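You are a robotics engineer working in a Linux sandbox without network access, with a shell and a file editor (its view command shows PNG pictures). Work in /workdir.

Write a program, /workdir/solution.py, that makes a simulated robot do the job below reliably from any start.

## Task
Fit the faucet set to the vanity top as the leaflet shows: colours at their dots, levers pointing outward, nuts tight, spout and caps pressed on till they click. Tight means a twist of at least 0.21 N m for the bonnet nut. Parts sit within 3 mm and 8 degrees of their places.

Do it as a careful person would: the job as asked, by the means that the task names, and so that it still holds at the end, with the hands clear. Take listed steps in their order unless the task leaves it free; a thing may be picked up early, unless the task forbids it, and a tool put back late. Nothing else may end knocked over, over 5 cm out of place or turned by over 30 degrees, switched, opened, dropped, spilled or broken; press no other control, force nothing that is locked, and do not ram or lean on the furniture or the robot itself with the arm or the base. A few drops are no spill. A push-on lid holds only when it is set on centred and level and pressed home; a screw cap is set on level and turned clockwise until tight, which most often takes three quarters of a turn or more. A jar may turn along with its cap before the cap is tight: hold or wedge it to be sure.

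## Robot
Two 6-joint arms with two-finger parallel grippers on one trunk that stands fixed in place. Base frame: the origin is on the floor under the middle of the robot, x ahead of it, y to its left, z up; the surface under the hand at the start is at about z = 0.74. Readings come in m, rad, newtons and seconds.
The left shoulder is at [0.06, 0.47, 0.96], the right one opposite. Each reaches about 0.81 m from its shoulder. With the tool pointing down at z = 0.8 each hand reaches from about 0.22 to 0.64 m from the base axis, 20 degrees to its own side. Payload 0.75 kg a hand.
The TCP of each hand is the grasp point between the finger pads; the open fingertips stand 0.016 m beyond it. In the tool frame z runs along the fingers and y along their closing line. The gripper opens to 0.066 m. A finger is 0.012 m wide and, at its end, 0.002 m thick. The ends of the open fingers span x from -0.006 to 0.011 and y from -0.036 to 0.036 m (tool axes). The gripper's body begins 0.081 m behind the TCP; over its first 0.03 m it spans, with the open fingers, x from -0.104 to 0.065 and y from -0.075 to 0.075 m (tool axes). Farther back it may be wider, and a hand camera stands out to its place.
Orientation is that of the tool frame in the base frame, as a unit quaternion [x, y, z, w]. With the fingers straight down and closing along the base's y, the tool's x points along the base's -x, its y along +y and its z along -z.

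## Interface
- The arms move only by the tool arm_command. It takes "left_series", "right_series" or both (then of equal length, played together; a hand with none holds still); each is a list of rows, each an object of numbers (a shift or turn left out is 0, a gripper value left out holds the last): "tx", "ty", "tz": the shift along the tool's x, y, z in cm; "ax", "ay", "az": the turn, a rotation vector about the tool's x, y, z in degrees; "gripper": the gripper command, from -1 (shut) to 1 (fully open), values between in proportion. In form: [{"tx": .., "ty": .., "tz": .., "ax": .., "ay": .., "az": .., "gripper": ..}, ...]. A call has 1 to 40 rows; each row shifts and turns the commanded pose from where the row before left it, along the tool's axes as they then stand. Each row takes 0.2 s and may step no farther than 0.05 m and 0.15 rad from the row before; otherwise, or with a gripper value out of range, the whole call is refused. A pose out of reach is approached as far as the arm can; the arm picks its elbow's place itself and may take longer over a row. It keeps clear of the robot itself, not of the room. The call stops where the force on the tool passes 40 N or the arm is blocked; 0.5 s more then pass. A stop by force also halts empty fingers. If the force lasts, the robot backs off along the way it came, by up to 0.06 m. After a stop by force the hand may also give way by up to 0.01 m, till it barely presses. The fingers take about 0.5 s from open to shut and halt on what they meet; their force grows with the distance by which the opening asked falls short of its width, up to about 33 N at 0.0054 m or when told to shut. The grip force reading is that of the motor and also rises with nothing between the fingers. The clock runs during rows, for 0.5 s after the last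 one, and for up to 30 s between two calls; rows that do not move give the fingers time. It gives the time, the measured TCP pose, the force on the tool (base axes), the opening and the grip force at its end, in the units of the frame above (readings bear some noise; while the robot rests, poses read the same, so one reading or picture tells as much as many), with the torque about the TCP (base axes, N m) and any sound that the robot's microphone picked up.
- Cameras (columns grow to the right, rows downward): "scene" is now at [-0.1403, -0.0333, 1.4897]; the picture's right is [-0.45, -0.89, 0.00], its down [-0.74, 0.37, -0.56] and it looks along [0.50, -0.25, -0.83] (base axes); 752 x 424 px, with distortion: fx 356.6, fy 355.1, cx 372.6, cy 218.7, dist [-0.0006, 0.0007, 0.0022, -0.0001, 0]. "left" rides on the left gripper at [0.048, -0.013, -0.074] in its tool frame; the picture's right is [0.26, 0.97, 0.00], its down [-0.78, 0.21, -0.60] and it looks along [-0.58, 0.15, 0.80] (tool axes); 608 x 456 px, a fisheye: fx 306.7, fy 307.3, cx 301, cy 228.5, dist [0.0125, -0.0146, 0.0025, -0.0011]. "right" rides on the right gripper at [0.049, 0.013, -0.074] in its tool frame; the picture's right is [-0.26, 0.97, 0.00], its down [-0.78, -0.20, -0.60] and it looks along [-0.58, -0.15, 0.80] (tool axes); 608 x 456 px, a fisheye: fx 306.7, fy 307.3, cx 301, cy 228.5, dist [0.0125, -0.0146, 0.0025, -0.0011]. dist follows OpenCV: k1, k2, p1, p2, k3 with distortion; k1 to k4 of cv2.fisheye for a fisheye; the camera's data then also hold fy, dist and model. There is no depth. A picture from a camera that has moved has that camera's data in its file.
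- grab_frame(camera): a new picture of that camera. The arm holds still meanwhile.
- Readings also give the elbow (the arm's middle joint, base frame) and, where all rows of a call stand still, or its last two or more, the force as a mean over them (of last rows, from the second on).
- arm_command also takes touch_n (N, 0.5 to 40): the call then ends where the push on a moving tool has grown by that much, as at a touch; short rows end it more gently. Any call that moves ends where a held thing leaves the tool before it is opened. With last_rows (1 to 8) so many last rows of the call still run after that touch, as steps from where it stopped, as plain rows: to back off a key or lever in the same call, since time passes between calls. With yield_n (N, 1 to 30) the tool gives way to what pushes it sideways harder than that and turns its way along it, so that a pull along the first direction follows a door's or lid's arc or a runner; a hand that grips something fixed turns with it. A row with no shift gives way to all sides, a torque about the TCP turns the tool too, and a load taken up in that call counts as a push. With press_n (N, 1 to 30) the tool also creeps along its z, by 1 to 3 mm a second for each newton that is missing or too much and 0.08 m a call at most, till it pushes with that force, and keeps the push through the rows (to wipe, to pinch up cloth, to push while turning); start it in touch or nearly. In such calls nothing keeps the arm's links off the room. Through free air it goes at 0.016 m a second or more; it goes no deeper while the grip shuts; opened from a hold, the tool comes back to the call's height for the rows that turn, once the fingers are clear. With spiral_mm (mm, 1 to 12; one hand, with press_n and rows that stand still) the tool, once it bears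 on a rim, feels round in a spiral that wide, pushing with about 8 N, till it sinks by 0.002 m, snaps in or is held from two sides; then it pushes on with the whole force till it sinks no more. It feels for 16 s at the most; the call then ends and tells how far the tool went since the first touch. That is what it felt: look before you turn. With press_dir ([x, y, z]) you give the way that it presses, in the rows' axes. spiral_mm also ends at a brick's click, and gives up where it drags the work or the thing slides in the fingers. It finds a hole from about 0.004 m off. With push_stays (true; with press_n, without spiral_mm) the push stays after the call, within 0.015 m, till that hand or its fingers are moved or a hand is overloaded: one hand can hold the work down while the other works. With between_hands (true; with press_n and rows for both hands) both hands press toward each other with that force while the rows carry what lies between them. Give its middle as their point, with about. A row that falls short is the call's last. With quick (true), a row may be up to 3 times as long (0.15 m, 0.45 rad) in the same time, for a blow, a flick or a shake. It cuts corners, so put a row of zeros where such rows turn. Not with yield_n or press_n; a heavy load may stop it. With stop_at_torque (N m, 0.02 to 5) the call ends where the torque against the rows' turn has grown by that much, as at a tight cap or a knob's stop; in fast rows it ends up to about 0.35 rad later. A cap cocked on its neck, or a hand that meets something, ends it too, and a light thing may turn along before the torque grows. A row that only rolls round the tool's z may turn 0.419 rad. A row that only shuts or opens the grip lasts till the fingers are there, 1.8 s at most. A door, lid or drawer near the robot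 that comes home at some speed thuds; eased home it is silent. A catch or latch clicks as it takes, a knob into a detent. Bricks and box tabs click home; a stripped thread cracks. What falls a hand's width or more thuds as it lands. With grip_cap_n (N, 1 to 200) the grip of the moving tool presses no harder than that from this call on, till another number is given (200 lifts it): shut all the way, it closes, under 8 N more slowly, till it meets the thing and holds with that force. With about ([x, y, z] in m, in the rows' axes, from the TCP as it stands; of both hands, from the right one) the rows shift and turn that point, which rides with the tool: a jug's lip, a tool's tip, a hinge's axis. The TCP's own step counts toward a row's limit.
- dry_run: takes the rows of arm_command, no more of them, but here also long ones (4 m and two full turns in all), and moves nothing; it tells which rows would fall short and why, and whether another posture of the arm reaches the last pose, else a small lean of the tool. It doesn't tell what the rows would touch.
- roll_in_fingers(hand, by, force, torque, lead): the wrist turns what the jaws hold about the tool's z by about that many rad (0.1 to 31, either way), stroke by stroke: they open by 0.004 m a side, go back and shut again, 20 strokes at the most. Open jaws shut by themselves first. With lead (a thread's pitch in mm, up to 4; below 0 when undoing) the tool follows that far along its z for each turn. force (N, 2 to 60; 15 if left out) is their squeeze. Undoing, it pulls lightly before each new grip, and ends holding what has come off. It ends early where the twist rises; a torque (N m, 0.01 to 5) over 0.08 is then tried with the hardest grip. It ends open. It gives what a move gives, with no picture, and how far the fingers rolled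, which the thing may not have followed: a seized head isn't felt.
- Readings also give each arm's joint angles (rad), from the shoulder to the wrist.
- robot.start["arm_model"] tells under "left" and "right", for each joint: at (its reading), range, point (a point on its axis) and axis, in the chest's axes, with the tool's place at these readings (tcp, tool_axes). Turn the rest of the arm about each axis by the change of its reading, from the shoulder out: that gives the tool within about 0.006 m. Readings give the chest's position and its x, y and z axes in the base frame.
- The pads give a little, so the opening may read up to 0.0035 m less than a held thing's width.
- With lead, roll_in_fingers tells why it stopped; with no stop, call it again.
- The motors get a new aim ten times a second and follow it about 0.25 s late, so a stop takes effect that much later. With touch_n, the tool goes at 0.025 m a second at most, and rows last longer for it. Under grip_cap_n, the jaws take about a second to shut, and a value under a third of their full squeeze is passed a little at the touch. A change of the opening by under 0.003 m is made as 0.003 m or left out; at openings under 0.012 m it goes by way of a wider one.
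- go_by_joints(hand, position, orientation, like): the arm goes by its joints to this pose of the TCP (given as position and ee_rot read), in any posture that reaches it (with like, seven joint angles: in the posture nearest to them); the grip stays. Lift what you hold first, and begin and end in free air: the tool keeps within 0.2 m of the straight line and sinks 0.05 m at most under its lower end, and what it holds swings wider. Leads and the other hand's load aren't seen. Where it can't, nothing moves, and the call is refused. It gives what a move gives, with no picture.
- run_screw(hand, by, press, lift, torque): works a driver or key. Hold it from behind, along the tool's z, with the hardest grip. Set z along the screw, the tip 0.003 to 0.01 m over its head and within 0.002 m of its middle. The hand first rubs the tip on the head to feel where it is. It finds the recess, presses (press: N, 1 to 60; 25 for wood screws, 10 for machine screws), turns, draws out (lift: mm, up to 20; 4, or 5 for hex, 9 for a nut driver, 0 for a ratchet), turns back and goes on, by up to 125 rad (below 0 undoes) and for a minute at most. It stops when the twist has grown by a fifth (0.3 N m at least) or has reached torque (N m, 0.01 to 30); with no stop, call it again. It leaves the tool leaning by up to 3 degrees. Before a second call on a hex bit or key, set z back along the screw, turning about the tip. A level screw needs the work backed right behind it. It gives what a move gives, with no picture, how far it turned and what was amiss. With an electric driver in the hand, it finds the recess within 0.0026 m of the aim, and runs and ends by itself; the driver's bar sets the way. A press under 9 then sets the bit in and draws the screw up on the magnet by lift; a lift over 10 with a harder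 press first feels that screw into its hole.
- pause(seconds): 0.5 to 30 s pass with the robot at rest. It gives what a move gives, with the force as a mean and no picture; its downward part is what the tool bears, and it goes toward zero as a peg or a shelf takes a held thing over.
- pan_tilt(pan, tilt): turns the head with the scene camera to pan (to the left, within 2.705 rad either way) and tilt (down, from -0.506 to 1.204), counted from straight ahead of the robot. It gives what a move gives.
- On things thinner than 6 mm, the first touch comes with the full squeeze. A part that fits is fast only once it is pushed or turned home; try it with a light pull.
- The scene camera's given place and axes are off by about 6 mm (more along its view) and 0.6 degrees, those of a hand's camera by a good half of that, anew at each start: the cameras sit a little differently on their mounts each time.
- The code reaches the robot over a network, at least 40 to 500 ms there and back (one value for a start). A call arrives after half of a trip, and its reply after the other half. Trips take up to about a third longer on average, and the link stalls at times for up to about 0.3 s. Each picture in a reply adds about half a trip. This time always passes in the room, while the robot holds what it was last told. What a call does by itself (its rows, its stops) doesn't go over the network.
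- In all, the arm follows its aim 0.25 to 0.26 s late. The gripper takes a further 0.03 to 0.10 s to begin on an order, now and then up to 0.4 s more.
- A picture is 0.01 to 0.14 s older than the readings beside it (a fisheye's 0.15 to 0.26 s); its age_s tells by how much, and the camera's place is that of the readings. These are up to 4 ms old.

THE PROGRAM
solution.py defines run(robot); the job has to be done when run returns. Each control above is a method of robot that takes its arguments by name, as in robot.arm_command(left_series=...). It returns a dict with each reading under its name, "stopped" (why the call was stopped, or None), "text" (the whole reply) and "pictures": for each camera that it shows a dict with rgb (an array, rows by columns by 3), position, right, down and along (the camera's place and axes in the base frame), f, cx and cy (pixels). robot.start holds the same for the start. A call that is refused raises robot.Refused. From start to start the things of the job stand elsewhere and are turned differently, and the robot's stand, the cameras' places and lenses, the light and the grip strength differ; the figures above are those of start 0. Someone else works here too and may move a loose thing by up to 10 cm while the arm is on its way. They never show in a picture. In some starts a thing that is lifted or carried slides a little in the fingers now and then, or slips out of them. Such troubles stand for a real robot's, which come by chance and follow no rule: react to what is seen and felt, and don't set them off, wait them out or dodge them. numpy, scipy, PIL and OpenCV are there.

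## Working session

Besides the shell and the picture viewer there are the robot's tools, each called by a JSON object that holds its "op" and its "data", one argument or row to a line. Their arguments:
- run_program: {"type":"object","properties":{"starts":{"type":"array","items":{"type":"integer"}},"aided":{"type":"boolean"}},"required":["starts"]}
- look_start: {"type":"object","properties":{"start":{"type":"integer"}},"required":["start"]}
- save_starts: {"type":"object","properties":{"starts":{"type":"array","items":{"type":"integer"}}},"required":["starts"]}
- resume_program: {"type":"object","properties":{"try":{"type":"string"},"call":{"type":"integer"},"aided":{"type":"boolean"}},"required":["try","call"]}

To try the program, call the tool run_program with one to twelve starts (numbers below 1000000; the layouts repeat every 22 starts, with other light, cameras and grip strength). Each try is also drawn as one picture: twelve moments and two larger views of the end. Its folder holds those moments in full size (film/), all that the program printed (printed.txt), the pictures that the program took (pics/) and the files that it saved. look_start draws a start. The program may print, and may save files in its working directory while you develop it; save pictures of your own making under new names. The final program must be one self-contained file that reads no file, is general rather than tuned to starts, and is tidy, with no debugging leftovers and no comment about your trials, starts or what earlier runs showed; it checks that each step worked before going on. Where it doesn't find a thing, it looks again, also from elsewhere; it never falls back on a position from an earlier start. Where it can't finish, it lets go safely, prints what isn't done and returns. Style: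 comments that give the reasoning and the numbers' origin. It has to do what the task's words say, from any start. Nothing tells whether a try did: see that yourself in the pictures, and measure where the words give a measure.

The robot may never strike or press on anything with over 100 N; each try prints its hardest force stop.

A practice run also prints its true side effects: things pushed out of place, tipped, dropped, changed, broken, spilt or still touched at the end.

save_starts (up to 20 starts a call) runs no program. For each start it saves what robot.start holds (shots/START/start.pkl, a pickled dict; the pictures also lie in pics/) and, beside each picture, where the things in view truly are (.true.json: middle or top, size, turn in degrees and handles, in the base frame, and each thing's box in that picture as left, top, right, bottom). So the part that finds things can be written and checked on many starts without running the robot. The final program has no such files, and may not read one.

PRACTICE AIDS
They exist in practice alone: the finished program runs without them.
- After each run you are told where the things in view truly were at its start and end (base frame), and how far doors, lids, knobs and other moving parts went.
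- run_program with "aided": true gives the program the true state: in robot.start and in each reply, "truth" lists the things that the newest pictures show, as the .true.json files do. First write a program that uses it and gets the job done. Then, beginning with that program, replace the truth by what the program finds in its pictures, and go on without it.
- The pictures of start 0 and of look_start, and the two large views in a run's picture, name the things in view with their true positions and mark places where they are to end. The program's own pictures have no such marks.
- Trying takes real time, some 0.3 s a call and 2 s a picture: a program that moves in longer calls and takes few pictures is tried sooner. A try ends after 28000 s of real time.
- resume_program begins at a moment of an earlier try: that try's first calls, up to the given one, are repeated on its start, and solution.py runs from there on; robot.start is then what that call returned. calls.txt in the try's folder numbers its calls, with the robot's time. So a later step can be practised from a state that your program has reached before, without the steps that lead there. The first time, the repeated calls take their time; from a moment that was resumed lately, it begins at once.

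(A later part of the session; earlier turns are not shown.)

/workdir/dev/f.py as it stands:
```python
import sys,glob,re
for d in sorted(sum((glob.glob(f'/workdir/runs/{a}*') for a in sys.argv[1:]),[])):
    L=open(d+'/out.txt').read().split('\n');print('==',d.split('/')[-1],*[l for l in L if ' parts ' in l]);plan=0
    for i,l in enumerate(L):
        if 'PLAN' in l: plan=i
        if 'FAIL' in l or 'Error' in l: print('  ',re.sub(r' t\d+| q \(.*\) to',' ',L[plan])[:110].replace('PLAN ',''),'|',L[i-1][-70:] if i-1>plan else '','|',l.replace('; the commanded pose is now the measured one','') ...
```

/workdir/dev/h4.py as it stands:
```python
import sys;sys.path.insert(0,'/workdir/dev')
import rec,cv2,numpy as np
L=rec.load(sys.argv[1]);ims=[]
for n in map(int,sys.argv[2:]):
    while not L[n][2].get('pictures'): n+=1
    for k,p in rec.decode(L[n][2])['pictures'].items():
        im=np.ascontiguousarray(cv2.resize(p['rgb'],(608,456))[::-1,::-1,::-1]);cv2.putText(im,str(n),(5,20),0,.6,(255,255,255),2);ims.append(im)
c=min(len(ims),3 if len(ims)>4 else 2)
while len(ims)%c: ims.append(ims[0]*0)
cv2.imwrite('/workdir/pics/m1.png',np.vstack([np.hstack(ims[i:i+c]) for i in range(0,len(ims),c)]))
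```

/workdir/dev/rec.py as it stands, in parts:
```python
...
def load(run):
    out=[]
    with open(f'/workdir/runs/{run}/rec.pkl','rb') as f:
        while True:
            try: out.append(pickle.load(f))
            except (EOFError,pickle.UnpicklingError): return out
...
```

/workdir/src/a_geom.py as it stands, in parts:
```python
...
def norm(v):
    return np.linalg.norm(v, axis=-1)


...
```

{"op": "run_program", "data": {
  "starts": [66,67,72,74,75,76,77,78,79,82,83,87],
  "aided": true
}}

```text
start 66: the program ran to its end; ended at 1851 s after 993 calls; force stops 0; side effects: none; picture: runs/032_start66/film.png
truly, at the start (base frame, m): red-banded cartridge middle [0.458, -0.014, 0.782], turned -122.0 degrees; handle bell middle [0.362, 0.064, 0.763], turned -74.0 degrees; faucet lever middle [0.528, -0.6, 0.766], turned -97.0 degrees; blue-banded cartridge middle [0.522, 0.088, 0.782], turned -122.0 degrees; handle bell middle [0.34, -0.662, 0.763], turned -75.0 degrees; faucet lever middle [0.607, -0.61, 0.766], turned -97.0 degrees; base ring middle [0.238, -0.037, 0.744], turned -73.0 degrees; base ring middle [0.295, -0.549, 0.744], turned -91.0 degrees; base ring middle [0.23, 0.096, 0.744], turned -101.0 degrees; seal sleeve middle [0.294, 0.074, 0.749], turned -76.0 degrees; lift pin middle [0.49, 0.037, 0.79], turned -122.0 degrees; drain stopper middle [0.342, -0.769, 0.762], turned -77.0 degrees; bonnet nut middle [0.362, -0.069, 0.749], turned -70.0 degrees; red index cap middle [0.235, -0.69, 0.747], turned -88.0 degrees; blue index cap middle [0.334, 0.164, 0.747], turned -57.0 degrees; faucet spout middle [0.557, -0.704, 0.829], turned -97.0 degrees
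truly, at the end (base frame, m): handle bell middle [0.428, -0.198, 0.856], turned -89.0 degrees; faucet lever middle [0.427, -0.169, 0.887], turned 90.0 degrees; handle bell middle [0.428, -0.402, 0.856], turned -30.0 degrees; faucet lever middle [0.428, -0.432, 0.887], turned -89.0 degrees; base ring middle [0.428, -0.198, 0.829], turned -135.0 degrees; base ring middle [0.428, -0.401, 0.829], turned 14.0 degrees; base ring middle [0.428, -0.3, 0.829], turned 139.0 degrees; lift pin middle [0.467, -0.299, 0.869], turned -150.0 degrees; drain stopper middle [0.309, -0.3, 0.77], turned -2.0 degrees; red index cap middle [0.428, -0.198, 0.902], turned 3.0 degrees; blue index cap middle [0.428, -0.402, 0.902], turned -117.0 degrees; faucet spout middle [0.39, -0.3, 0.904], turned -89.0 degrees

start 67: the program ran to its end; ended at 2159 s after 1196 calls; force stops 0; side effects: none; picture: runs/032_start67/film.png
truly, at the start (base frame, m): red-banded cartridge middle [0.632, 0.121, 0.782], turned -81.0 degrees; handle bell middle [0.512, 0.147, 0.763], turned -93.0 degrees; faucet lever middle [0.553, -0.499, 0.766], turned -90.0 degrees; blue-banded cartridge middle [0.613, 0.24, 0.782], turned -81.0 degrees; handle bell middle [0.412, -0.563, 0.763], turned -75.0 degrees; faucet lever middle [0.633, -0.499, 0.766], turned -90.0 degrees; base ring middle [0.404, 0.098, 0.744], turned -89.0 degrees; base ring middle [0.377, -0.462, 0.744], turned -89.0 degrees; base ring middle [0.402, 0.199, 0.744], turned -74.0 degrees; seal sleeve middle [0.3, 0.152, 0.749], turned -99.0 degrees; lift pin middle [0.623, 0.18, 0.79], turned -81.0 degrees; drain stopper middle [0.44, -0.685, 0.762], turned -57.0 degrees; bonnet nut middle [0.511, 0.053, 0.749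], turned -118.0 degrees; red index cap middle [0.398, -0.629, 0.747], turned -93.0 degrees; bonnet nut middle [0.488, -0.436, 0.749], turned -105.0 degrees; blue index cap middle [0.498, 0.281, 0.747], turned -94.0 degrees
truly, at the end (base frame, m): handle bell middle [0.528, -0.099, 0.856], turned -123.0 degrees; faucet lever middle [0.528, -0.069, 0.887], turned 89.0 degrees; handle bell middle [0.528, -0.302, 0.856], turned -46.0 degrees; faucet lever middle [0.528, -0.332, 0.887], turned -89.0 degrees; base ring middle [0.529, -0.098, 0.829], turned -134.0 degrees; base ring middle [0.528, -0.302, 0.829], turned -164.0 degrees; base ring middle [0.528, -0.2, 0.829], turned -118.0 degrees; lift pin middle [0.567, -0.199, 0.869], turned 150.0 degrees; drain stopper middle [0.411, -0.2, 0.77], turned 3.0 degrees; red index cap middle [0.528, -0.099, 0.902], turned 27.0 degrees; blue index cap middle [0.528, -0.302, 0.902], turned -173.0 degrees; faucet spout middle [0.49, -0.2, 0.904], turned -90.0 degrees; peg board middle [0.592, -0.539, 0.766], turned -90.0 degrees

start 72: the program ran to its end; ended at 1889 s after 1049 calls; force stops 0; side effects: none; picture: runs/032_start72/film.png
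truly, at the start (base frame, m): red-banded cartridge middle [0.563, 0.031, 0.782], turned -67.0 degrees; handle bell middle [0.412, 0.129, 0.763], turned -85.0 degrees; faucet lever middle [0.479, -0.512, 0.766], turned -102.0 degrees; blue-banded cartridge middle [0.517, 0.141, 0.782], turned -67.0 degrees; handle bell middle [0.348, -0.618, 0.763], turned -107.0 degrees; base ring middle [0.327, 0.053, 0.744], turned -107.0 degrees; base ring middle [0.296, -0.53, 0.744], turned -92.0 degrees; base ring middle [0.312, 0.144, 0.744], turned -90.0 degrees; seal sleeve middle [0.247, 0.024, 0.749], turned -93.0 degrees; lift pin middle [0.54, 0.086, 0.79], turned -67.0 degrees; drain stopper middle [0.333, -0.716, 0.762], turned -95.0 degrees; bonnet nut middle [0.423, -0.003, 0.749], turned -126.0 degrees; red index cap middle [0.241, -0.636, 0.747], turned -75.0 degrees; blue index cap middle [0.426, 0.056, 0.747], turned -62.0 degrees; faucet spout middle [0.499, -0.618, 0.829], turned -102.0 degrees; drilled block middle [0.54, 0.086, 0.754], turned -67.0 degrees
truly, at the end (base frame, m): handle bell middle [0.478, -0.148, 0.856], turned -100.0 degrees; faucet lever middle [0.477, -0.118, 0.887], turned 91.0 degrees; blue-banded cartridge middle [0.478, -0.352, 0.867], turned -151.0 degrees; faucet lever middle [0.478, -0.382, 0.887], turned -90.0 degrees; base ring middle [0.478, -0.149, 0.829], turned -121.0 degrees; base ring middle [0.479, -0.25, 0.829], turned -135.0 degrees; lift pin middle [0.518, -0.249, 0.869], turned -4.0 degrees; drain stopper middle [0.359, -0.25, 0.77], turned -19.0 degrees; red index cap middle [0.478, -0.148, 0.902], turned 17.0 degrees; blue index cap middle [0.478, -0.352, 0.902], turned -138.0 degrees; faucet spout middle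 [0.44, -0.25, 0.904], turned -90.0 degrees; peg board middle [0.509, -0.559, 0.766], turned -102.0 degrees

start 74: the program ran to its end; ended at 1788 s after 966 calls; force stops 0; side effects: none; picture: runs/032_start74/film.png
truly, at the start (base frame, m): red-banded cartridge middle [0.55, -0.039, 0.782], turned -95.0 degrees; handle bell middle [0.428, 0.101, 0.763], turned -97.0 degrees; faucet lever middle [0.446, -0.621, 0.766], turned -67.0 degrees; blue-banded cartridge middle [0.562, 0.081, 0.782], turned -95.0 degrees; handle bell middle [0.298, -0.667, 0.763], turned -95.0 degrees; faucet lever middle [0.52, -0.591, 0.766], turned -67.0 degrees; base ring middle [0.308, -0.053, 0.744], turned -64.0 degrees; base ring middle [0.265, 0.113, 0.744], turned -115.0 degrees; seal sleeve middle [0.25, 0.034, 0.749], turned -67.0 degrees; lift pin middle [0.556, 0.021, 0.79], turned -95.0 degrees; drain stopper middle [0.354, -0.738, 0.762], turned -67.0 degrees; bonnet nut middle [0.368, 0.032, 0.749], turned -115.0 degrees; red index cap middle [0.212, -0.631, 0.747], turned -104.0 degrees; bonnet nut middle [0.339, -0.564, 0.749], turned -111.0 degrees; blue index cap middle [0.449, 0.043, 0.747], turned -58.0 degrees; faucet spout middle [0.523, -0.697, 0.829], turned -67.0 degrees
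truly, at the end (base frame, m): handle bell middle [0.428, -0.198, 0.856], turned -132.0 degrees; faucet lever middle [0.429, -0.432, 0.887], turned -89.0 degrees; handle bell middle [0.429, -0.402, 0.856], turned -34.0 degrees; faucet lever middle [0.427, -0.169, 0.887], turned 90.0 degrees; base ring middle [0.429, -0.402, 0.829], turned 90.0 degrees; base ring middle [0.428, -0.299, 0.829], turned -173.0 degrees; drain stopper middle [0.309, -0.3, 0.77], turned 8.0 degrees; red index cap middle [0.427, -0.199, 0.902], turned 107.0 degrees; blue index cap middle [0.428, -0.402, 0.902], turned -103.0 degrees; faucet spout middle [0.39, -0.3, 0.904], turned -90.0 degrees; peg board middle [0.497, -0.642, 0.766], turned -67.0 degrees

start 75: the program ran to its end; ended at 1945 s after 1056 calls; force stops 0; side effects: none; picture: runs/032_start75/film.png
truly, at the start (base frame, m): red-banded cartridge middle [0.546, 0.054, 0.782], turned -83.0 degrees; handle bell middle [0.445, 0.12, 0.763], turned -111.0 degrees; faucet lever middle [0.464, -0.568, 0.766], turned -101.0 degrees; blue-banded cartridge middle [0.531, 0.173, 0.782], turned -83.0 degrees; handle bell middle [0.363, -0.614, 0.763], turned -91.0 degrees; faucet lever middle [0.543, -0.584, 0.766], turned -101.0 degrees; base ring middle [0.278, 0.013, 0.744], turned -126.0 degrees; base ring middle [0.279, -0.569, 0.744], turned -91.0 degrees; base ring middle [0.298, 0.143, 0.744], turned -70.0 degrees; seal sleeve middle [0.363, 0.059, 0.749], turned -67.0 degrees; lift pin middle [0.539, 0.114, 0.79], turned -83.0 degrees; drain stopper middle [0.318, -0.689, 0.762], turned -84.0 degrees; bonnet nut middle [0.463, -0.004, 0.749], turned -79.0 degrees; red index cap middle [0.38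, -0.541, 0.747], turned -116.0 degrees; bonnet nut middle [0.274, -0.479, 0.749], turned -76.0 degrees; blue index cap middle [0.38, 0.106, 0.747], turned -114.0 degrees
truly, at the end (base frame, m): handle bell middle [0.479, -0.148, 0.856], turned -155.0 degrees; faucet lever middle [0.478, -0.118, 0.887], turned 91.0 degrees; handle bell middle [0.478, -0.352, 0.856], turned -90.0 degrees; faucet lever middle [0.478, -0.382, 0.887], turned -89.0 degrees; base ring middle [0.478, -0.148, 0.829], turned 114.0 degrees; base ring middle [0.479, -0.351, 0.829], turned -47.0 degrees; base ring middle [0.478, -0.249, 0.829], turned -115.0 degrees; seal sleeve middle [0.479, -0.25, 0.839], turned -68.0 degrees; lift pin middle [0.517, -0.25, 0.869], turned -164.0 degrees; drain stopper middle [0.36, -0.251, 0.77], turned -9.0 degrees; red index cap middle [0.478, -0.148, 0.902], turned -92.0 degrees; blue index cap middle [0.478, -0.352, 0.902], turned -157.0 degrees; faucet spout middle [0.44, -0.25, 0.904], turned -89.0 degrees; peg board middle [0.494, -0.615, 0.766], turned -100.0 degrees

start 76: the program ran to its end; ended at 2075 s after 976 calls; force stops 0; side effects: none; picture: runs/032_start76/film.png
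truly, at the start (base frame, m): red-banded cartridge middle [0.53, -0.006, 0.782], turned -118.0 degrees; handle bell middle [0.414, 0.122, 0.763], turned -62.0 degrees; faucet lever middle [0.483, -0.589, 0.766], turned -81.0 degrees; blue-banded cartridge middle [0.586, 0.1, 0.782], turned -118.0 degrees; handle bell middle [0.381, -0.597, 0.763], turned -77.0 degrees; faucet lever middle [0.562, -0.576, 0.766], turned -81.0 degrees; base ring middle [0.296, -0.003, 0.744], turned -97.0 degrees; base ring middle [0.28, -0.511, 0.744], turned -96.0 degrees; base ring middle [0.306, 0.142, 0.744], turned -94.0 degrees; seal sleeve middle [0.276, 0.082, 0.749], turned -100.0 degrees; lift pin middle [0.558, 0.047, 0.79], turned -118.0 degrees; drain stopper middle [0.363, -0.689, 0.762], turned -82.0 degrees; bonnet nut middle [0.407, 0.039, 0.749], turned -101.0 degrees; red index cap middle [0.322, -0.591, 0.747], turned -93.0 degrees; blue index cap middle [0.46, 0.187, 0.747], turned -109.0 degrees; faucet spout middle [0.54, -0.681, 0.829], turned -81.0 degrees
truly, at the end (base frame, m): handle bell middle [0.478, -0.148, 0.856], turned -91.0 degrees; faucet lever middle [0.477, -0.382, 0.887], turned -91.0 degrees; handle bell middle [0.478, -0.352, 0.856], turned -32.0 degrees; faucet lever middle [0.477, -0.119, 0.887], turned 90.0 degrees; base ring middle [0.478, -0.148, 0.829], turned 119.0 degrees; base ring middle [0.478, -0.351, 0.829], turned 8.0 degrees; base ring middle [0.346, -0.19, 0.779], turned -103.0 degrees; lift pin middle [0.517, -0.25, 0.869], turned -151.0 degrees; drain stopper middle [0.359, -0.249, 0.77], turned -6.0 degrees; red index cap middle [0.477, -0.148, 0.902], turned -17.0 degrees; blue index cap middle [0.477, -0.352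, 0.902], turned 162.0 degrees; faucet spout middle [0.44, -0.25, 0.904], turned -90.0 degrees; peg board middle [0.527, -0.622, 0.766], turned -80.0 degrees

start 77: the program ran to its end; ended at 1711 s after 978 calls; force stops 0; side effects: none; picture: runs/032_start77/film.png
truly, at the start (base frame, m): red-banded cartridge middle [0.512, -0.014, 0.782], turned -106.0 degrees; handle bell middle [0.406, 0.049, 0.763], turned -90.0 degrees; faucet lever middle [0.447, -0.575, 0.766], turned -84.0 degrees; blue-banded cartridge middle [0.546, 0.101, 0.782], turned -106.0 degrees; handle bell middle [0.307, -0.657, 0.763], turned -97.0 degrees; faucet lever middle [0.526, -0.567, 0.766], turned -84.0 degrees; base ring middle [0.287, -0.063, 0.744], turned -71.0 degrees; base ring middle [0.246, -0.542, 0.744], turned -98.0 degrees; base ring middle [0.245, 0.11, 0.744], turned -69.0 degrees; seal sleeve middle [0.283, 0.026, 0.749], turned -99.0 degrees; lift pin middle [0.529, 0.044, 0.79], turned -106.0 degrees; drain stopper middle [0.295, -0.745, 0.762], turned -70.0 degrees; bonnet nut middle [0.431, -0.041, 0.749], turned -96.0 degrees; red index cap middle [0.228, -0.642, 0.747], turned -63.0 degrees; bonnet nut middle [0.346, -0.561, 0.749], turned -120.0 degrees; blue index cap middle [0.313, 0.177, 0.747], turned -70.0 degrees
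truly, at the end (base frame, m): handle bell middle [0.428, -0.198, 0.856], turned -119.0 degrees; faucet lever middle [0.428, -0.168, 0.887], turned 90.0 degrees; handle bell middle [0.428, -0.402, 0.856], turned -52.0 degrees; faucet lever middle [0.428, -0.432, 0.887], turned -89.0 degrees; base ring middle [0.429, -0.198, 0.829], turned 63.0 degrees; base ring middle [0.428, -0.401, 0.829], turned -16.0 degrees; base ring middle [0.429, -0.3, 0.829], turned -170.0 degrees; lift pin middle [0.467, -0.3, 0.869], turned -103.0 degrees; drain stopper middle [0.31, -0.3, 0.77], turned 4.0 degrees; red index cap middle [0.428, -0.198, 0.902], turned 42.0 degrees; blue index cap middle [0.428, -0.402, 0.902], turned -128.0 degrees; faucet spout middle [0.39, -0.3, 0.904], turned -90.0 degrees; peg board middle [0.491, -0.61, 0.766], turned -84.0 degrees

start 78: the program ran to its end; ended at 1619 s after 918 calls; force stops 0; side effects: none; picture: runs/032_start78/film.png
truly, at the start (base frame, m): red-banded cartridge middle [0.565, -0.164, 0.782], turned -81.0 degrees; handle bell middle [0.446, 0.003, 0.763], turned -108.0 degrees; faucet lever middle [0.477, -0.632, 0.766], turned -86.0 degrees; blue-banded cartridge middle [0.547, -0.045, 0.782], turned -81.0 degrees; handle bell middle [0.38, -0.724, 0.763], turned -94.0 degrees; faucet lever middle [0.557, -0.627, 0.766], turned -86.0 degrees; base ring middle [0.372, -0.09, 0.744], turned -59.0 degrees; base ring middle [0.259, -0.59, 0.744], turned -69.0 degrees; base ring middle [0.33, 0.017, 0.744], turned -67.0 degrees; seal sleeve middle [0.255, -0.048, 0.749], turned -120.0 degrees; lift pin middle [0.556, -0.105, 0.79], turned -81.0 degrees; drain stopper middle [0.425, -0.826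, 0.762], turned -75.0 degrees; bonnet nut middle [0.46, -0.103, 0.749], turned -67.0 degrees; red index cap middle [0.249, -0.686, 0.747], turned -78.0 degrees; bonnet nut middle [0.36, -0.633, 0.749], turned -100.0 degrees; blue index cap middle [0.392, 0.117, 0.747], turned -88.0 degrees
truly, at the end (base frame, m): red-banded cartridge middle [0.478, -0.249, 0.867], turned -60.0 degrees; handle bell middle [0.478, -0.248, 0.856], turned -124.0 degrees; faucet lever middle [0.477, -0.219, 0.887], turned 90.0 degrees; blue-banded cartridge middle [0.478, -0.452, 0.867], turned -105.0 degrees; handle bell middle [0.478, -0.452, 0.856], turned -47.0 degrees; faucet lever middle [0.478, -0.482, 0.887], turned -89.0 degrees; base ring middle [0.478, -0.248, 0.829], turned -120.0 degrees; base ring middle [0.478, -0.452, 0.829], turned 6.0 degrees; base ring middle [0.477, -0.35, 0.829], turned -113.0 degrees; seal sleeve middle [0.478, -0.35, 0.839], turned 105.0 degrees; lift pin middle [0.518, -0.35, 0.869], turned -107.0 degrees; drain stopper middle [0.361, -0.35, 0.77], turned -1.0 degrees; bonnet nut middle [0.478, -0.248, 0.853], turned -141.0 degrees; red index cap middle [0.478, -0.249, 0.902], turned -6.0 degrees; blue index cap middle [0.478, -0.452, 0.902], turned -148.0 degrees; faucet spout middle [0.44, -0.35, 0.904], turned -90.0 degrees

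start 79: the program ran to its end; ended at 1823 s after 1017 calls; force stops 0; side effects: none; picture: runs/032_start79/film.png
truly, at the start (base frame, m): red-banded cartridge middle [0.541, 0.033, 0.782], turned -116.0 degrees; handle bell middle [0.434, 0.126, 0.763], turned -87.0 degrees; faucet lever middle [0.572, -0.541, 0.766], turned -87.0 degrees; blue-banded cartridge middle [0.594, 0.14, 0.782], turned -116.0 degrees; handle bell middle [0.446, -0.618, 0.763], turned -69.0 degrees; faucet lever middle [0.652, -0.537, 0.766], turned -87.0 degrees; base ring middle [0.367, 0.041, 0.744], turned -112.0 degrees; base ring middle [0.292, 0.151, 0.744], turned -70.0 degrees; seal sleeve middle [0.279, -0.006, 0.749], turned -88.0 degrees; lift pin middle [0.568, 0.087, 0.79], turned -116.0 degrees; drain stopper middle [0.255, -0.674, 0.762], turned -95.0 degrees; bonnet nut middle [0.455, 0.022, 0.749], turned -93.0 degrees; red index cap middle [0.354, -0.631, 0.747], turned -76.0 degrees; bonnet nut middle [0.433, -0.524, 0.749], turned -114.0 degrees; blue index cap middle [0.359, 0.214, 0.747], turned -110.0 degrees; faucet spout middle [0.619, -0.638, 0.829], turned -87.0 degrees
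truly, at the end (base frame, m): handle bell middle [0.478, -0.148, 0.856], turned -113.0 degrees; faucet lever middle [0.478, -0.118, 0.887], turned 90.0 degrees; handle bell middle [0.478, -0.351, 0.856], turned -9.0 degrees; faucet lever middle [0.477, -0.381, 0.887], turned -90.0 degrees; base ring middle [0.478, -0.148, 0.829], turned -131.0 degrees; base ring middle [0.479, -0.351, 0.829], turned -178.0 degrees; base ring middle [0.479, -0.25, 0.829], turned -131.0 degrees; lift pin middle [0.518, -0.249, 0.869], turned 150.0 degrees; drain stopper middle [0.36, -0.249, 0.77], turned -22.0 degrees; red index cap middle [0.478, -0.148, 0.902], turned 0.0 degrees; blue index cap middle [0.478, -0.351, 0.902], turned -141.0 degrees; faucet spout middle [0.44, -0.25, 0.904], turned -90.0 degrees

start 82: the program ran to its end; ended at 1865 s after 1031 calls; force stops 0; side effects: none; picture: runs/032_start82/film.png
truly, at the start (base frame, m): red-banded cartridge middle [0.588, -0.166, 0.782], turned -76.0 degrees; handle bell middle [0.449, 0.011, 0.763], turned -77.0 degrees; faucet lever middle [0.554, -0.653, 0.766], turned -110.0 degrees; blue-banded cartridge middle [0.559, -0.049, 0.782], turned -76.0 degrees; handle bell middle [0.428, -0.585, 0.763], turned -98.0 degrees; faucet lever middle [0.629, -0.68, 0.766], turned -110.0 degrees; base ring middle [0.333, -0.086, 0.744], turned -117.0 degrees; base ring middle [0.311, -0.652, 0.744], turned -62.0 degrees; base ring middle [0.322, 0.072, 0.744], turned -90.0 degrees; seal sleeve middle [0.263, -0.011, 0.749], turned -83.0 degrees; lift pin middle [0.573, -0.107, 0.79], turned -76.0 degrees; drain stopper middle [0.422, -0.671, 0.762], turned -77.0 degrees; bonnet nut middle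 [0.425, -0.079, 0.749], turned -59.0 degrees; red index cap middle [0.35, -0.747, 0.747], turned -128.0 degrees; blue index cap middle [0.476, -0.047, 0.747], turned -65.0 degrees; faucet spout middle [0.56, -0.761, 0.829], turned -110.0 degrees
truly, at the end (base frame, m): red-banded cartridge middle [0.478, -0.249, 0.867], turned -60.0 degrees; handle bell middle [0.478, -0.249, 0.856], turned -92.0 degrees; faucet lever middle [0.478, -0.219, 0.887], turned 90.0 degrees; blue-banded cartridge middle [0.478, -0.452, 0.867], turned -106.0 degrees; handle bell middle [0.478, -0.452, 0.856], turned -10.0 degrees; faucet lever middle [0.478, -0.482, 0.887], turned -90.0 degrees; base ring middle [0.479, -0.249, 0.829], turned -178.0 degrees; base ring middle [0.478, -0.452, 0.829], turned -31.0 degrees; base ring middle [0.479, -0.351, 0.829], turned -134.0 degrees; seal sleeve middle [0.478, -0.35, 0.839], turned -113.0 degrees; lift pin middle [0.517, -0.35, 0.869], turned -106.0 degrees; drain stopper middle [0.36, -0.35, 0.77], turned -47.0 degrees; bonnet nut middle [0.478, -0.248, 0.853], turned -43.0 degrees; blue index cap middle [0.478, -0.452, 0.902], turned -108.0 degrees; faucet spout middle [0.44, -0.35, 0.904], turned -90.0 degrees

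start 83: the program ran to its end; ended at 2315 s after 960 calls; force stops 0; side effects: none; picture: runs/032_start83/film.png
truly, at the start (base frame, m): red-banded cartridge middle [0.589, 0.063, 0.782], turned -85.0 degrees; handle bell middle [0.43, 0.101, 0.763], turned -106.0 degrees; faucet lever middle [0.495, -0.555, 0.766], turned -95.0 degrees; blue-banded cartridge middle [0.578, 0.183, 0.782], turned -85.0 degrees; handle bell middle [0.358, -0.597, 0.763], turned -95.0 degrees; faucet lever middle [0.575, -0.562, 0.766], turned -95.0 degrees; base ring middle [0.286, 0.014, 0.744], turned -91.0 degrees; base ring middle [0.292, -0.513, 0.744], turned -92.0 degrees; base ring middle [0.345, 0.106, 0.744], turned -111.0 degrees; seal sleeve middle [0.235, 0.107, 0.749], turned -93.0 degrees; lift pin middle [0.583, 0.123, 0.79], turned -85.0 degrees; drain stopper middle [0.374, -0.7, 0.762], turned -64.0 degrees; bonnet nut middle [0.4, 0.005, 0.749], turned -70.0 degrees; red index cap middle [0.233, -0.65, 0.747], turned -97.0 degrees; blue index cap middle [0.365, 0.22, 0.747], turned -76.0 degrees; faucet spout middle [0.529, -0.658, 0.829], turned -95.0 degrees
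truly, at the end (base frame, m): red-banded cartridge middle [0.478, -0.149, 0.867], turned -104.0 degrees; handle bell middle [0.477, -0.149, 0.856], turned -121.0 degrees; faucet lever middle [0.284, -0.7, 0.748], turned -170.0 degrees; blue-banded cartridge middle [0.478, -0.352, 0.867], turned -153.0 degrees; handle bell middle [0.479, -0.352, 0.856], turned -49.0 degrees; faucet lever middle [0.575, -0.562, 0.766], turned -95.0 degrees; base ring middle [0.477, -0.149, 0.829], turned 166.0 degrees; base ring middle [0.479, -0.352, 0.829], turned 12.0 degrees; base ring middle [0.478, -0.251, 0.829], turned -140.0 degrees; seal sleeve middle [0.478, -0.25, 0.839], turned 165.0 degrees; lift pin middle [0.581, 0.124, 0.79], turned -85.0 degrees; drain stopper middle [0.374, -0.7, 0.762], turned -64.0 degrees; red index cap middle [0.233, -0.65, 0.747], turned -97.0 degrees; blue index cap middle [0.365, 0.22, 0.747], turned -76.0 degrees; faucet spout middle [0.529, -0.658, 0.829], turned -95.0 degrees; peg board middle [0.532, -0.598, 0.766], turned -95.0 degrees

start 87: the program ran to its end; ended at 1835 s after 986 calls; force stops 0; side effects: none; picture: runs/032_start87/film.png
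truly, at the start (base frame, m): red-banded cartridge middle [0.558, -0.007, 0.782], turned -101.0 degrees; handle bell middle [0.41, 0.13, 0.763], turned -97.0 degrees; faucet lever middle [0.545, -0.568, 0.766], turned -107.0 degrees; blue-banded cartridge middle [0.581, 0.111, 0.782], turned -101.0 degrees; handle bell middle [0.368, -0.596, 0.763], turned -83.0 degrees; faucet lever middle [0.621, -0.591, 0.766], turned -107.0 degrees; base ring middle [0.307, 0.015, 0.744], turned -58.0 degrees; base ring middle [0.284, -0.562, 0.744], turned -73.0 degrees; base ring middle [0.313, 0.164, 0.744], turned -119.0 degrees; seal sleeve middle [0.239, 0.051, 0.749], turned -91.0 degrees; lift pin middle [0.569, 0.052, 0.79], turned -101.0 degrees; drain stopper middle [0.254, -0.711, 0.762], turned -94.0 degrees; bonnet nut middle [0.448, 0.042, 0.749], turned -103.0 degrees; red index cap middle [0.344, -0.662, 0.747], turned -104.0 degrees; blue index cap middle [0.523, 0.194, 0.747], turned -68.0 degrees; faucet spout middle [0.556, -0.676, 0.829], turned -107.0 degrees
truly, at the end (base frame, m): handle bell middle [0.478, -0.148, 0.856], turned -96.0 degrees; faucet lever middle [0.478, -0.118, 0.887], turned 89.0 degrees; handle bell middle [0.478, -0.352, 0.856], turned -52.0 degrees; faucet lever middle [0.478, -0.381, 0.887], turned -89.0 degrees; base ring middle [0.478, -0.148, 0.829], turned -44.0 degrees; base ring middle [0.478, -0.352, 0.829], turned -44.0 degrees; base ring middle [0.478, -0.25, 0.829], turned -148.0 degrees; seal sleeve middle [0.478, -0.25, 0.839], turned 133.0 degrees; lift pin middle [0.517, -0.251, 0.869], turned -43.0 degrees; drain stopper middle [0.36, -0.25, 0.77], turned -19.0 degrees; red index cap middle [0.478, -0.148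, 0.902], turned -30.0 degrees; blue index cap middle [0.477, -0.351, 0.902], turned 174.0 degrees; faucet spout middle [0.44, -0.25, 0.904], turned -89.0 degrees
```

```bash
cd /workdir; python3 dev/f.py 032 | cut -c1-250; for d in runs/032*; do echo -n "$(grep -c '  done' $d/out.txt) "; done
```

```text
== 032_start66 19 parts [ 0.42 -0.3   0.83]
   502 base ring (232 -36 740) cost (1.9)  right g0 tilt -16/0  (422 -198 825) | 511   ease (-0.2 0.1 -0.0)2 514   shut 0.0 of 52.8 25.5 | 514  the base ring was missed
   516 base ring (232 -36 741) cost (1.5)  right g0 tilt 24/0  (422 -198 825) | 519   sight base ring 0.06/1.00 (11.3 -1.8 -2.1) | 519  the base ring is not where it was
== 032_start67 19 parts [ 0.52 -0.2   0.83]
== 032_start72 19 parts [ 0.47 -0.25  0.83]
   558 base ring (308 145 740) cost (1.1)  right g0 tilt 24/0  (474 -250 825) | 569   ease (0.5 1.2 -1.8)1 572   shut 50.9 of 52.8 6.2 | 573  the base ring slipped out of the fingers
   869 blue cap (422 57 740) cost (1.0)  right g0 tilt 16/0  (474 -352 897) | 872   sight blue cap 0.78/1.00 (-1.0 -2.1 -1.6) | 879   ease (0.6 1.0 0.4)2 880  the fingers did not get down beside the blue cap
== 032_start74 19 parts [ 0.43 -0.3   0.83]
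   617 handle bell (427 101 740) cost (1.3)  right g0 tilt 32/0  (427 -199 833) | 626   ease (-1.0 -0.9 -0.8)2 629   shut 42.6 of 42.5 12.3 | 630  the handle bell slipped out of the fingers
== 032_start75 19 parts [ 0.48 -0.25  0.83]
   37 red cartridge (543 55 746) cost (2.2)  right g0 tilt 40/0  (475 -148 831) | 40   sight red cartridge 0.60/1.00 (3.8 2.8 -0.7) | 45   ease (0.6 -0.3 0.8)1 46  the fingers did not get down beside the red cartridge
   826 red cap (378 -541 740) cost (0.3)  right g0 tilt 0/0  (475 -148 897) | 829   sight red cap 0.07/1.00 (11.8 1.5 0.2) | 829  the red cap is not where it was
   956   ease (0.0 0.4 -1.5)0 956 lift pin (275 20 852) cost (4.4)  right g0 tilt -16/0  (515 -250 825) | 959   sight lift pin 0.83/0.55 (1.2 -0.3 -0.3) | 964   ease (-0.6 0.5 -3.3)-8 (-0.2 0.1 -3.5)-6 970  the fingers did not get down beside the lif
   970 lift pin (275 20 852) cost (7.4)  right g0 tilt -16/0  (515 -250 825) | 973   sight lift pin 0.78/0.53 (1.7 -0.2 -1.4) | 978   ease (-0.7 -0.3 -1.4)-6 979  the fingers did not get down beside the lift pin
== 032_start76 19 parts [ 0.48 -0.25  0.83]
   287 bonnet nut (393 -475 740) cost (2.0)  right g0 tilt -16/0  (481 -351 849) | 291   sight bonnet nut 0.16/1.00 (-1.7 2.8 0.1) | 291  the bonnet nut is not where it was
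== 032_start77 19 parts [ 0.43 -0.3   0.83]
== 032_start78 19 parts [ 0.47 -0.36  0.83]
   107 bonnet nut (454 -108 740) cost (0.9)  right g0 tilt 8/0  (470 -255 849) | 110   sight bonnet nut 0.07/1.00 (4.4 -11.2 0.6) | 110  the bonnet nut is not where it was
== 032_start79 19 parts [ 0.48 -0.25  0.83]
   137 bonnet nut (459 23 740) cost (2.4)  left g0 tilt 8/0  (282 80 740) | 141   sight bonnet nut 0.07/1.00 (12.0 4.4 0.2) | 141  the bonnet nut is not where it was
== 032_start82 19 parts [ 0.48 -0.35  0.83]
   259 bonnet nut (308 -574 740) cost (2.0)  right g0 tilt -16/0  (478 -448 849) | 263   sight bonnet nut 0.14/1.00 (2.1 3.3 0.1) | 263  the bonnet nut is not where it was
   704 lever (642 -647 758) cost (1.3)  right g0 tilt 0/-20  (478 -448 879) | 822   sits (3.0 0.9 -0.2) (0.5 1.3 6.0) | 822  the lever does not sit right
== 032_start83 19 parts [ 0.48 -0.25  0.83]
   509 base ring (284 18 740) cost (0.5)  right g0 tilt -8/0  (477 -144 825) | 512   sight base ring 0.10/1.00 (3.3 0.7 0.1) | 512  the base ring is not where it was
   735 lever (499 -521 757) cost (0.6)  right g0 tilt 0/0  (477 -144 879) | 802   sight lever 0.38/1.00 (0.2 0.9 0.1) | 802  the lever does not sit right
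   802 lever (478 -146 880) cost (0.6)  right g0 tilt 0/0  (477 -144 879) | 811   ease (-0.4 -0.1 -1.4)1 813   shut 22.4 of 23.6 18.0 | 814  the lever slipped out of the fingers
   880 lever (329 -754 753) cost (10.8)  right g4 tilt -22/-43  (388 -417 825) | 884   sight lever 0.28/0.73 (-5.9 2.0 1.3) | 884  the lever is not where it was
   921 lever (310 -735 752) cost (4.8)  right g0 tilt -32/0  (388 -417 825) | 924   sight lever 0.08/0.71 (9.1 1.3 -2.9) | 924  the lever is not where it was
   936 lever (315 -693 755) cost (inf)   |  | 936  the lever lies where no hand can grip it
   948 lever (316 -693 754) cost (inf)   |  | 948  the lever lies where no hand can grip it
   960 lever (315 -692 753) cost (inf)   |   File "/workdir/src/m_job.py", line 405, in persist |     trace('FAIL', trouble)
   960 lever (315 -692 753) cost (inf)   |   File "<string>", line 15, in trace | RuntimeError: too many: the lever lies where no hand can grip it
== 032_start87 19 parts [ 0.48 -0.24  0.83]
17 17 17 17 17 17 17 17 17 17 10 17 
```

```bash
cd /workdir; . dev/o.sh; grep -n "PLAN base ring" runs/032_start76/out.txt | cut -c1-150; awk '/PLAN base ring/{c++} c>=3' runs/032_start76/out.txt | head -42 | cut -c1-220; cat dev/o.sh dev/ev.py dev/h5.py
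```

```text
86:456 PLAN base ring (282 -510 740) cost (0.4) t63 right g0 tilt -8/0 q (-0.3 0.2 2.6 0.3 0.4 0.9) (0.3 0.5 1.6 0.0 1.2 -0.1) to (481 -351 825)
99:497 PLAN base ring (299 -1 740) cost (0.7) t65 right g0 tilt -8/0 q (1.1 0.9 1.1 -0.1 1.2 -0.5) (0.6 0.8 1.1 0.1 1.3 1.3) to (481 -147 825)
114:541 PLAN base ring (309 143 740) cost (1.1) t68 right g0 tilt 24/0 q (1.2 1.1 0.8 0.1 0.8 -0.2) (0.5 0.4 1.9 0.0 0.5 -0.1) to (481 -249 825)
541 PLAN base ring (309 143 740) cost (1.1) t68 right g0 tilt 24/0 q (1.2 1.1 0.8 0.1 0.8 -0.2) (0.5 0.4 1.9 0.0 0.5 -0.1) to (481 -249 825)
544   sight base ring 0.76/1.00 (0.1 0.3 0.5)
549   ease (-0.3 -0.3 -1.6)0 552   shut 51.3 of 52.8 4.7
555   hand 0.71/0.91 (7.5 0.1 13.4) d (0.2 0.1 0.2) rot (-0.2 -1.0 0.3) w51.3
555   vanity 0.60/0.57 (-0.3 -0.1 0.1)
561   ease (0.4 0.1 0.0)1  577   lower 17 free 0.7 max 1.5 (0.1 -0.2 2.7)1 (0.3 0.0 0.7)1 (1.0 0.4 -0.1)4
582   vanity 0.50/0.76 (-0.1 -0.1 0.2)
582   sight base ring 0.66/1.00 (0.1 0.0 0.1)
582   sits (-0.3 -0.2 0.1) (2.8 -6.0 0.0)
582   done base ring | ring (479 -250 829) t0 y-137.0
582 PLAN seal sleeve (278 85 740) cost (0.4) t71 right g0 tilt 8/0 q (1.2 1.0 0.9 0.1 1.1 -0.5) (0.5 0.5 1.6 0.0 0.9 -0.1) to (481 -249 830)
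585   sight seal sleeve 0.76/1.00 (0.4 0.4 -0.3)
590   ease (0.4 0.6 -0.8)1 593   shut 23.2 of 24.2 7.3
596   hand 0.66/0.71 (2.3 -0.4 8.5) d (-2.2 -0.4 -1.2) rot (-0.1 -0.1 0.0) w23.2
596   vanity 0.48/0.51 (-0.3 -0.1 0.2)
600   ease (-0.3 0.7 -0.9)1  607   lower 7 free 0.8 max 1.7 (0.5 -0.1 33.4)2 (0.9 -0.0 30.3)1 (1.7 0.2 26.5)3
607   wiggle (1.5 0.1 25.9)-1 (-0.1 -0.7 25.0)0 (-0.6 -1.3 21.7)0 
 615   lower 7 free 0.1 max 1.6 (-0.9 -1.1 0.1)1 (-0.7 -1.2 -1.8)3 (-0.7 -1.2 -2.0)6
621   vanity 0.46/0.75 (-0.4 -0.2 0.4)
621   sight seal sleeve 0.41/1.00 (-2.5 1.8 -12.7)
624   vanity 0.47/0.56 (0.1 0.2 0.1)
624   sight seal sleeve 0.36/1.00 (0.8 3.6 -12.0)
626   vanity 0.56/0.77 (0.1 -0.6 0.4)
626   sight seal sleeve 0.69/1.00 (-0.9 0.8 0.8)
626   sits (-0.8 0.5 0.8) (2.2 0.2 0.0)
626   done seal sleeve | sleeve (478 -250 839) t0 y-165.0
626 PLAN handle bell (416 124 740) cost (1.4) t74 right g0 tilt 32/0 q (1.0 1.1 0.8 0.0 0.7 -0.1) (0.7 0.4 1.8 -0.2 0.4 0.3) to (481 -147 833)
629   sight handle bell 0.76/1.00 (-0.4 0.2 0.2)
636   ease (0.2 -0.7 -2.5)1 (-1.8 -1.9 -3.0)1 644   shut 43.5 of 42.5 11.9
648   hand 0.79/0.84 (-0.5 -0.1 8.3) d (-1.1 -0.1 0.4) rot (-0.2 -0.5 0.3) w43.5
648   vanity 0.62/0.58 (0.1 0.0 -0.1)
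652   ease (0.3 0.4 0.3)1  667   lower 16 free 0.7 max 1.8 (-0.6 -0.1 3.4)0 (-0.0 0.1 0.2)1 (0.7 0.8 0.0)4
673   vanity 0.59/0.61 (-0.3 0.1 0.1)
673   sight handle bell 0.70/1.00 (0.1 1.3 -0.4)
673   sits (0.2 1.2 -0.5) (0.1 0.2 -0.0)
673   done handle bell | cartridge (477 -148 867) t0 y-142.0; bell (478 -148 856) t0 y-91.0; ring (478 -148 829) t0 y119.0; nut (478 -148 853) t0 y-117.0
673 PLAN handle bell (383 -597 740) cost (0.2) t77 right g0 tilt 0/0 q (-0.4 0.4 2.1 0.0 0.6 0.1) (0.3 0.4 1.7 0.0 1.1 -0.0) to (481 -351 833)
676   sight handle bell 0.64/1.00 (0.8 -0.4 1.0)
681   ease (0.2 0.0 0.8)1 683   shut 41.3 of 42.5 12.6
686   hand 0.67/0.86 (5.1 0.1 10.5) d (0.3 0.1 -0.2) rot (0.0 0.2 -0.0) w41.3
686   vanity 0.70/0.46 (-0.2 0.0 0.1)
690   ease (-1.2 0.6 0.3)-0  705   lower 16 free -0.4 max 1.3 (0.3 -0.0 3.3)1 (0.5 0.1 1.3)1 (0.9 -0.1 0.1)5
o () 
{ 
    awk -v a=$2 -v b=$3 '{if($1+0>0)n=$1+0} n>=a&&n<=b' runs/$1/out.txt | cut -c1-${4:-200}
}
"""truth track of a named thing: dev/ev.py run name from to [side]"""
import sys;sys.path.insert(0,'/workdir/dev')
import rec,numpy as np
from scipy.spatial.transform import Rotation
f0=lambda v:'('+' '.join('%.0f'%x for x in v)+')'
def track(L,name,a,b,s='right'):
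    last=None
    for i in range(a,min(b+1,len(L))):
        n,k,r=L[i]
        if s+'_position' not in r: continue
        p=np.array(r[s+'_position']);R=Rotation.from_quat(r[s+'_ee_rot']).as_matrix()
        T=[t for t in r.get('truth',[]) if name in t['name']]
        if not T: continue
        t=min(T,key=lambda t:np.linalg.norm(t['centre']-p));c=np.array(t['centre']);rel=(c-p)@R*1000;w=r[s+'_gripper_width']*1000
        key=np.r_[rel,t['tilt'],w];key2=np.r_[c*1000,t['tilt'],w]
        if last is None or (abs(key-last[0]).max()>2.2 and abs(key2-last[1]).max()>1.2) or i==b or 'heard' in r['text']:
            print(i,f0(c*1000),'t%d y%d'%(t['tilt'],t['yaw']),'rel',f0(rel),'w%.1f'%w,'F',f0(r[s+'_force']),*[l for l in r['text'].split('\n') if 'heard' in l]);last=key,key2
if __name__=='__main__':
    track(rec.load(sys.argv[1]),sys.argv[2],int(sys.argv[3]),int(sys.argv[4]),*sys.argv[5:])
import sys;sys.path.insert(0,'/workdir/dev')
import rec,numpy as np
L=rec.load(sys.argv[1]);s=(sys.argv[5:] or ['right'])[0]
for n in range(int(sys.argv[3]),int(sys.argv[4])+1):
    r=L[n][2]
    if s+'_position' not in r: continue
    T=[t for t in r.get('truth',[]) if sys.argv[2] in t['name']];T.sort(key=lambda t:np.linalg.norm(np.subtract(t['centre'],r[s+'_position'])))
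    print(n,r['clock'],r[s+'_position'],r[s+'_gripper_width'],r[s+'_force'],[(t['centre'],t['tilt'],t['yaw'],t['foot_top_z']) for t in T[:1]],*[l for l in r['text'].split('\n') if 'heard' in l or 'stopped' in l])
```

```bash
cd /workdir; cat > dev/mv.py <<'EOF'
"""lists each move of a thing that is not near/in a shut hand: dev/mv.py run word"""
import sys;sys.path.insert(0,'/workdir/dev')
import rec,numpy as np
L=rec.load(sys.argv[1]);seen=[]
for i,(n,k,r) in enumerate(L):
    for t in r.get('truth',[]):
        if sys.argv[2] in t['name'] and 'centre' in t:
            c=np.array(t['centre'])
            if all(np.linalg.norm(c-s)>.003 for s in seen):
                seen.append(c)
                if i>=int(sys.argv[3]): print(i,t['name'],t['centre'],t['tilt'],r.get('right_position'),r.get('right_gripper_width'))
EOF
python3 dev/mv.py 032_start76 "base ring" 572; python3 dev/h5.py 032_start76 "base ring" 576 584
```

```text
572 base ring [0.477, -0.25, 0.843] 1 [0.4789, -0.2511, 0.859] 0.0513
573 base ring [0.478, -0.25, 0.839] 1 [0.4791, -0.2512, 0.8552] 0.0513
574 base ring [0.478, -0.25, 0.835] 1 [0.4795, -0.251, 0.8506] 0.0513
575 base ring [0.477, -0.25, 0.831] 1 [0.4792, -0.251, 0.8473] 0.0513
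619 base ring [0.465, -0.274, 0.893] 23 [0.459, -0.2797, 0.9092] 0.0313
622 base ring [0.452, -0.242, 0.892] 24 [0.4468, -0.2393, 0.9085] 0.0321
625 base ring [0.346, -0.19, 0.779] 180 [0.4997, -0.2773, 0.9115] 0.0659
576 1280.8 [0.4794, -0.2508, 0.8453] 0.0513 [0.2, -0.3, 4.2] [([0.478, -0.25, 0.83], 1, -137.0, [0.825, 0.834])]
577 1282.3 [0.4801, -0.2505, 0.8445] 0.051 [-2.5, -0.4, 7.2] [([0.478, -0.25, 0.829], 0, -137.0, [0.825, 0.833])]
578 1283.8 [0.4806, -0.2506, 0.8444] 0.051 [5.8, 2.5, 1.0] [([0.479, -0.25, 0.829], 0, -137.0, [0.825, 0.833])]
579 1285.5 [0.4806, -0.2508, 0.8443] 0.0659 [1.3, 1.6, -0.9] [([0.479, -0.25, 0.829], 0, -137.0, [0.825, 0.833])]
580 1287.0 [0.48, -0.2514, 0.8643] 0.0659 [0.5, 0.9, -7.7] [([0.479, -0.25, 0.829], 0, -137.0, [0.825, 0.833])]
581 1289.3 [0.4591, -0.2779, 0.9326] 0.0659 [2.9, 2.3, -6.0] [([0.479, -0.25, 0.829], 0, -137.0, [0.825, 0.833])]
583 1292.3 [0.4593, -0.2775, 0.9338] 0.0659 [3.8, 1.9, -4.7] [([0.479, -0.25, 0.829], 0, -137.0, [0.825, 0.833])]
584 1297.7 [0.28, 0.074, 0.7881] 0.0659 [0.6, 1.0, 4.4] [([0.478, -0.148, 0.829], 0, 119.0, [0.825, 0.833])]
```

```bash
cd /workdir; python3 dev/h5.py 032_start76 "base ring" 612 625;python3 dev/h5.py 032_start76 "sleeve" 612 619; grep -h -B1 -A0 "vanity" /dev/null; for f in runs/030*/out.txt runs/032*/out.txt; do awk '/PLAN seal sleeve/{s=1} /done seal/{s=0} s&&/hand/{h=$4" "$5" "$6} s&&/lower/{l=$(NF-2)" "$(NF-1)" "$NF} /PLAN seal/{t=$13" "$14} END{print FILENAME,t,h,l}' $f; done; python3 dev/h4.py 032_start76 596 621 624 626
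```

```text
612 1347.8 [0.4774, -0.2521, 0.8537] 0.023 [5.8, 2.8, 5.8] [([0.479, -0.25, 0.829], 0, -137.0, [0.825, 0.833])]
613 1349.3 [0.4772, -0.2517, 0.849] 0.023 [3.8, 2.3, 4.4] [([0.479, -0.25, 0.829], 0, -137.0, [0.825, 0.833])]
614 1350.8 [0.4773, -0.2519, 0.8471] 0.023 [6.2, 4.1, 7.3] [([0.479, -0.25, 0.829], 0, -137.0, [0.825, 0.833])]
615 1352.3 [0.4774, -0.2519, 0.8469] 0.023 [1.9, 0.3, 8.3] [([0.479, -0.25, 0.829], 0, -137.0, [0.825, 0.833])]
616 1353.9 [0.4773, -0.2518, 0.847] 0.023 [-4.6, -2.9, 0.3] [([0.479, -0.25, 0.829], 0, -137.0, [0.825, 0.833])]
617 1360.2 [0.4774, -0.2515, 0.8468] 0.0311 [2.2, 1.0, 2.5] [([0.477, -0.25, 0.829], 0, -142.0, [0.825, 0.833])]
618 1361.9 [0.4765, -0.252, 0.8809] 0.0311 [1.8, 0.2, -6.8] [([0.476, -0.251, 0.863], 0, -142.0, [0.859, 0.867])]
619 1364.9 [0.459, -0.2797, 0.9092] 0.0313 [9.8, 5.4, -2.9] [([0.465, -0.274, 0.893], 23, -145.0, [0.878, 0.908])]
620 1371.2 [0.4586, -0.2804, 0.91] 0.0319 [7.0, 3.6, -1.5] [([0.464, -0.275, 0.894], 24, -145.0, [0.878, 0.91])]
622 1377.7 [0.4468, -0.2393, 0.9085] 0.0321 [0.6, 1.3, 3.9] [([0.452, -0.242, 0.892], 24, 140.0, [0.876, 0.908])]
623 1379.2 [0.4467, -0.2394, 0.9082] 0.0321 [0.5, 0.9, 3.4] [([0.452, -0.243, 0.892], 24, 140.0, [0.876, 0.907])]
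625 1388.3 [0.4997, -0.2773, 0.9115] 0.0659 [0.5, 0.0, 3.9] [([0.478, -0.351, 0.829], 0, 8.0, [0.825, 0.833])]
612 1347.8 [0.4774, -0.2521, 0.8537] 0.023 [5.8, 2.8, 5.8] [([0.477, -0.25, 0.845], 1, -165.0, [0.836, 0.855])]
613 1349.3 [0.4772, -0.2517, 0.849] 0.023 [3.8, 2.3, 4.4] [([0.477, -0.25, 0.841], 1, -165.0, [0.832, 0.85])]
614 1350.8 [0.4773, -0.2519, 0.8471] 0.023 [6.2, 4.1, 7.3] [([0.477, -0.25, 0.839], 1, -165.0, [0.83, 0.848])]
615 1352.3 [0.4774, -0.2519, 0.8469] 0.023 [1.9, 0.3, 8.3] [([0.477, -0.25, 0.839], 0, -165.0, [0.83, 0.848])]
616 1353.9 [0.4773, -0.2518, 0.847] 0.023 [-4.6, -2.9, 0.3] [([0.477, -0.25, 0.839], 0, -165.0, [0.83, 0.848])]
617 1360.2 [0.4774, -0.2515, 0.8468] 0.0311 [2.2, 1.0, 2.5] [([0.478, -0.25, 0.839], 0, -165.0, [0.83, 0.848])]
618 1361.9 [0.4765, -0.252, 0.8809] 0.0311 [1.8, 0.2, -6.8] [([0.478, -0.25, 0.839], 0, -165.0, [0.83, 0.848])]
619 1364.9 [0.459, -0.2797, 0.9092] 0.0313 [9.8, 5.4, -2.9] [([0.478, -0.25, 0.839], 0, -165.0, [0.83, 0.848])]
runs/030_start44/out.txt tilt 8/0 (2.9 -0.3 10.3) (1.1 0.1 -0.7)3
runs/030_start46/out.txt tilt 0/0 (2.5 -0.2 11.7) (0.5 0.4 -0.9)4
runs/030_start47/out.txt tilt -16/0 (3.9 -0.2 12.1) (0.1 0.6 -0.5)6
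runs/030_start48/out.txt tilt 16/0 (4.6 -0.4 17.1) (1.2 -0.1 -1.6)4
runs/030_start49/out.txt tilt 0/0 (5.3 -0.3 12.4) (0.8 -0.4 -0.3)4
runs/030_start51/out.txt tilt 0/0 (3.1 -0.1 12.4) (0.7 0.5 -0.2)3
runs/030_start52/out.txt tilt -8/0 (4.5 -0.0 12.4) (1.3 0.6 -1.9)5
runs/030_start58/out.txt tilt 16/0 (5.0 -0.3 10.1) (1.1 0.2 -1.3)4
runs/030_start59/out.txt tilt -24/0 (4.2 -0.2 9.7) (-0.0 -0.0 -1.1)6
runs/030_start62/out.txt tilt 0/0 (2.7 -0.0 10.6) (0.8 0.1 -0.6)5
runs/030_start63/out.txt tilt 8/0 (5.2 -0.2 12.3) (1.6 0.4 -1.3)4
runs/030_start64/out.txt   
runs/032_start66/out.txt tilt 8/0 (2.1 -0.3 9.8) (0.8 0.1 -0.7)4
runs/032_start67/out.txt tilt 24/0 (6.3 -0.4 13.8) (0.9 0.6 -0.6)4
runs/032_start72/out.txt tilt -8/0 (2.4 -0.1 9.4) (-0.3 0.0 -0.4)6
runs/032_start74/out.txt tilt -8/0 (4.1 -0.2 13.0) (0.2 -0.1 -1.0)6
runs/032_start75/out.txt tilt 16/0 (5.1 -0.2 11.7) (1.7 0.5 -1.6)5
runs/032_start76/out.txt tilt 8/0 (2.3 -0.4 8.5) (-0.7 -1.2 -2.0)6
runs/032_start77/out.txt tilt 0/0 (5.6 -0.2 12.6) (0.4 0.0 -0.9)4
runs/032_start78/out.txt tilt 8/0 (6.3 -0.1 12.5) (0.7 0.0 -0.8)4
runs/032_start79/out.txt tilt 0/0 (4.6 -0.2 13.4) (0.5 -0.0 -0.6)6
runs/032_start82/out.txt tilt -8/0 (2.3 -0.1 11.3) (0.1 0.0 -0.4)3
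runs/032_start83/out.txt tilt 24/0 (2.6 -0.3 11.0) (0.1 0.5 -0.2)3
runs/032_start87/out.txt tilt 8/0 (2.8 -0.2 12.5) (0.6 0.2 -0.5)4
```

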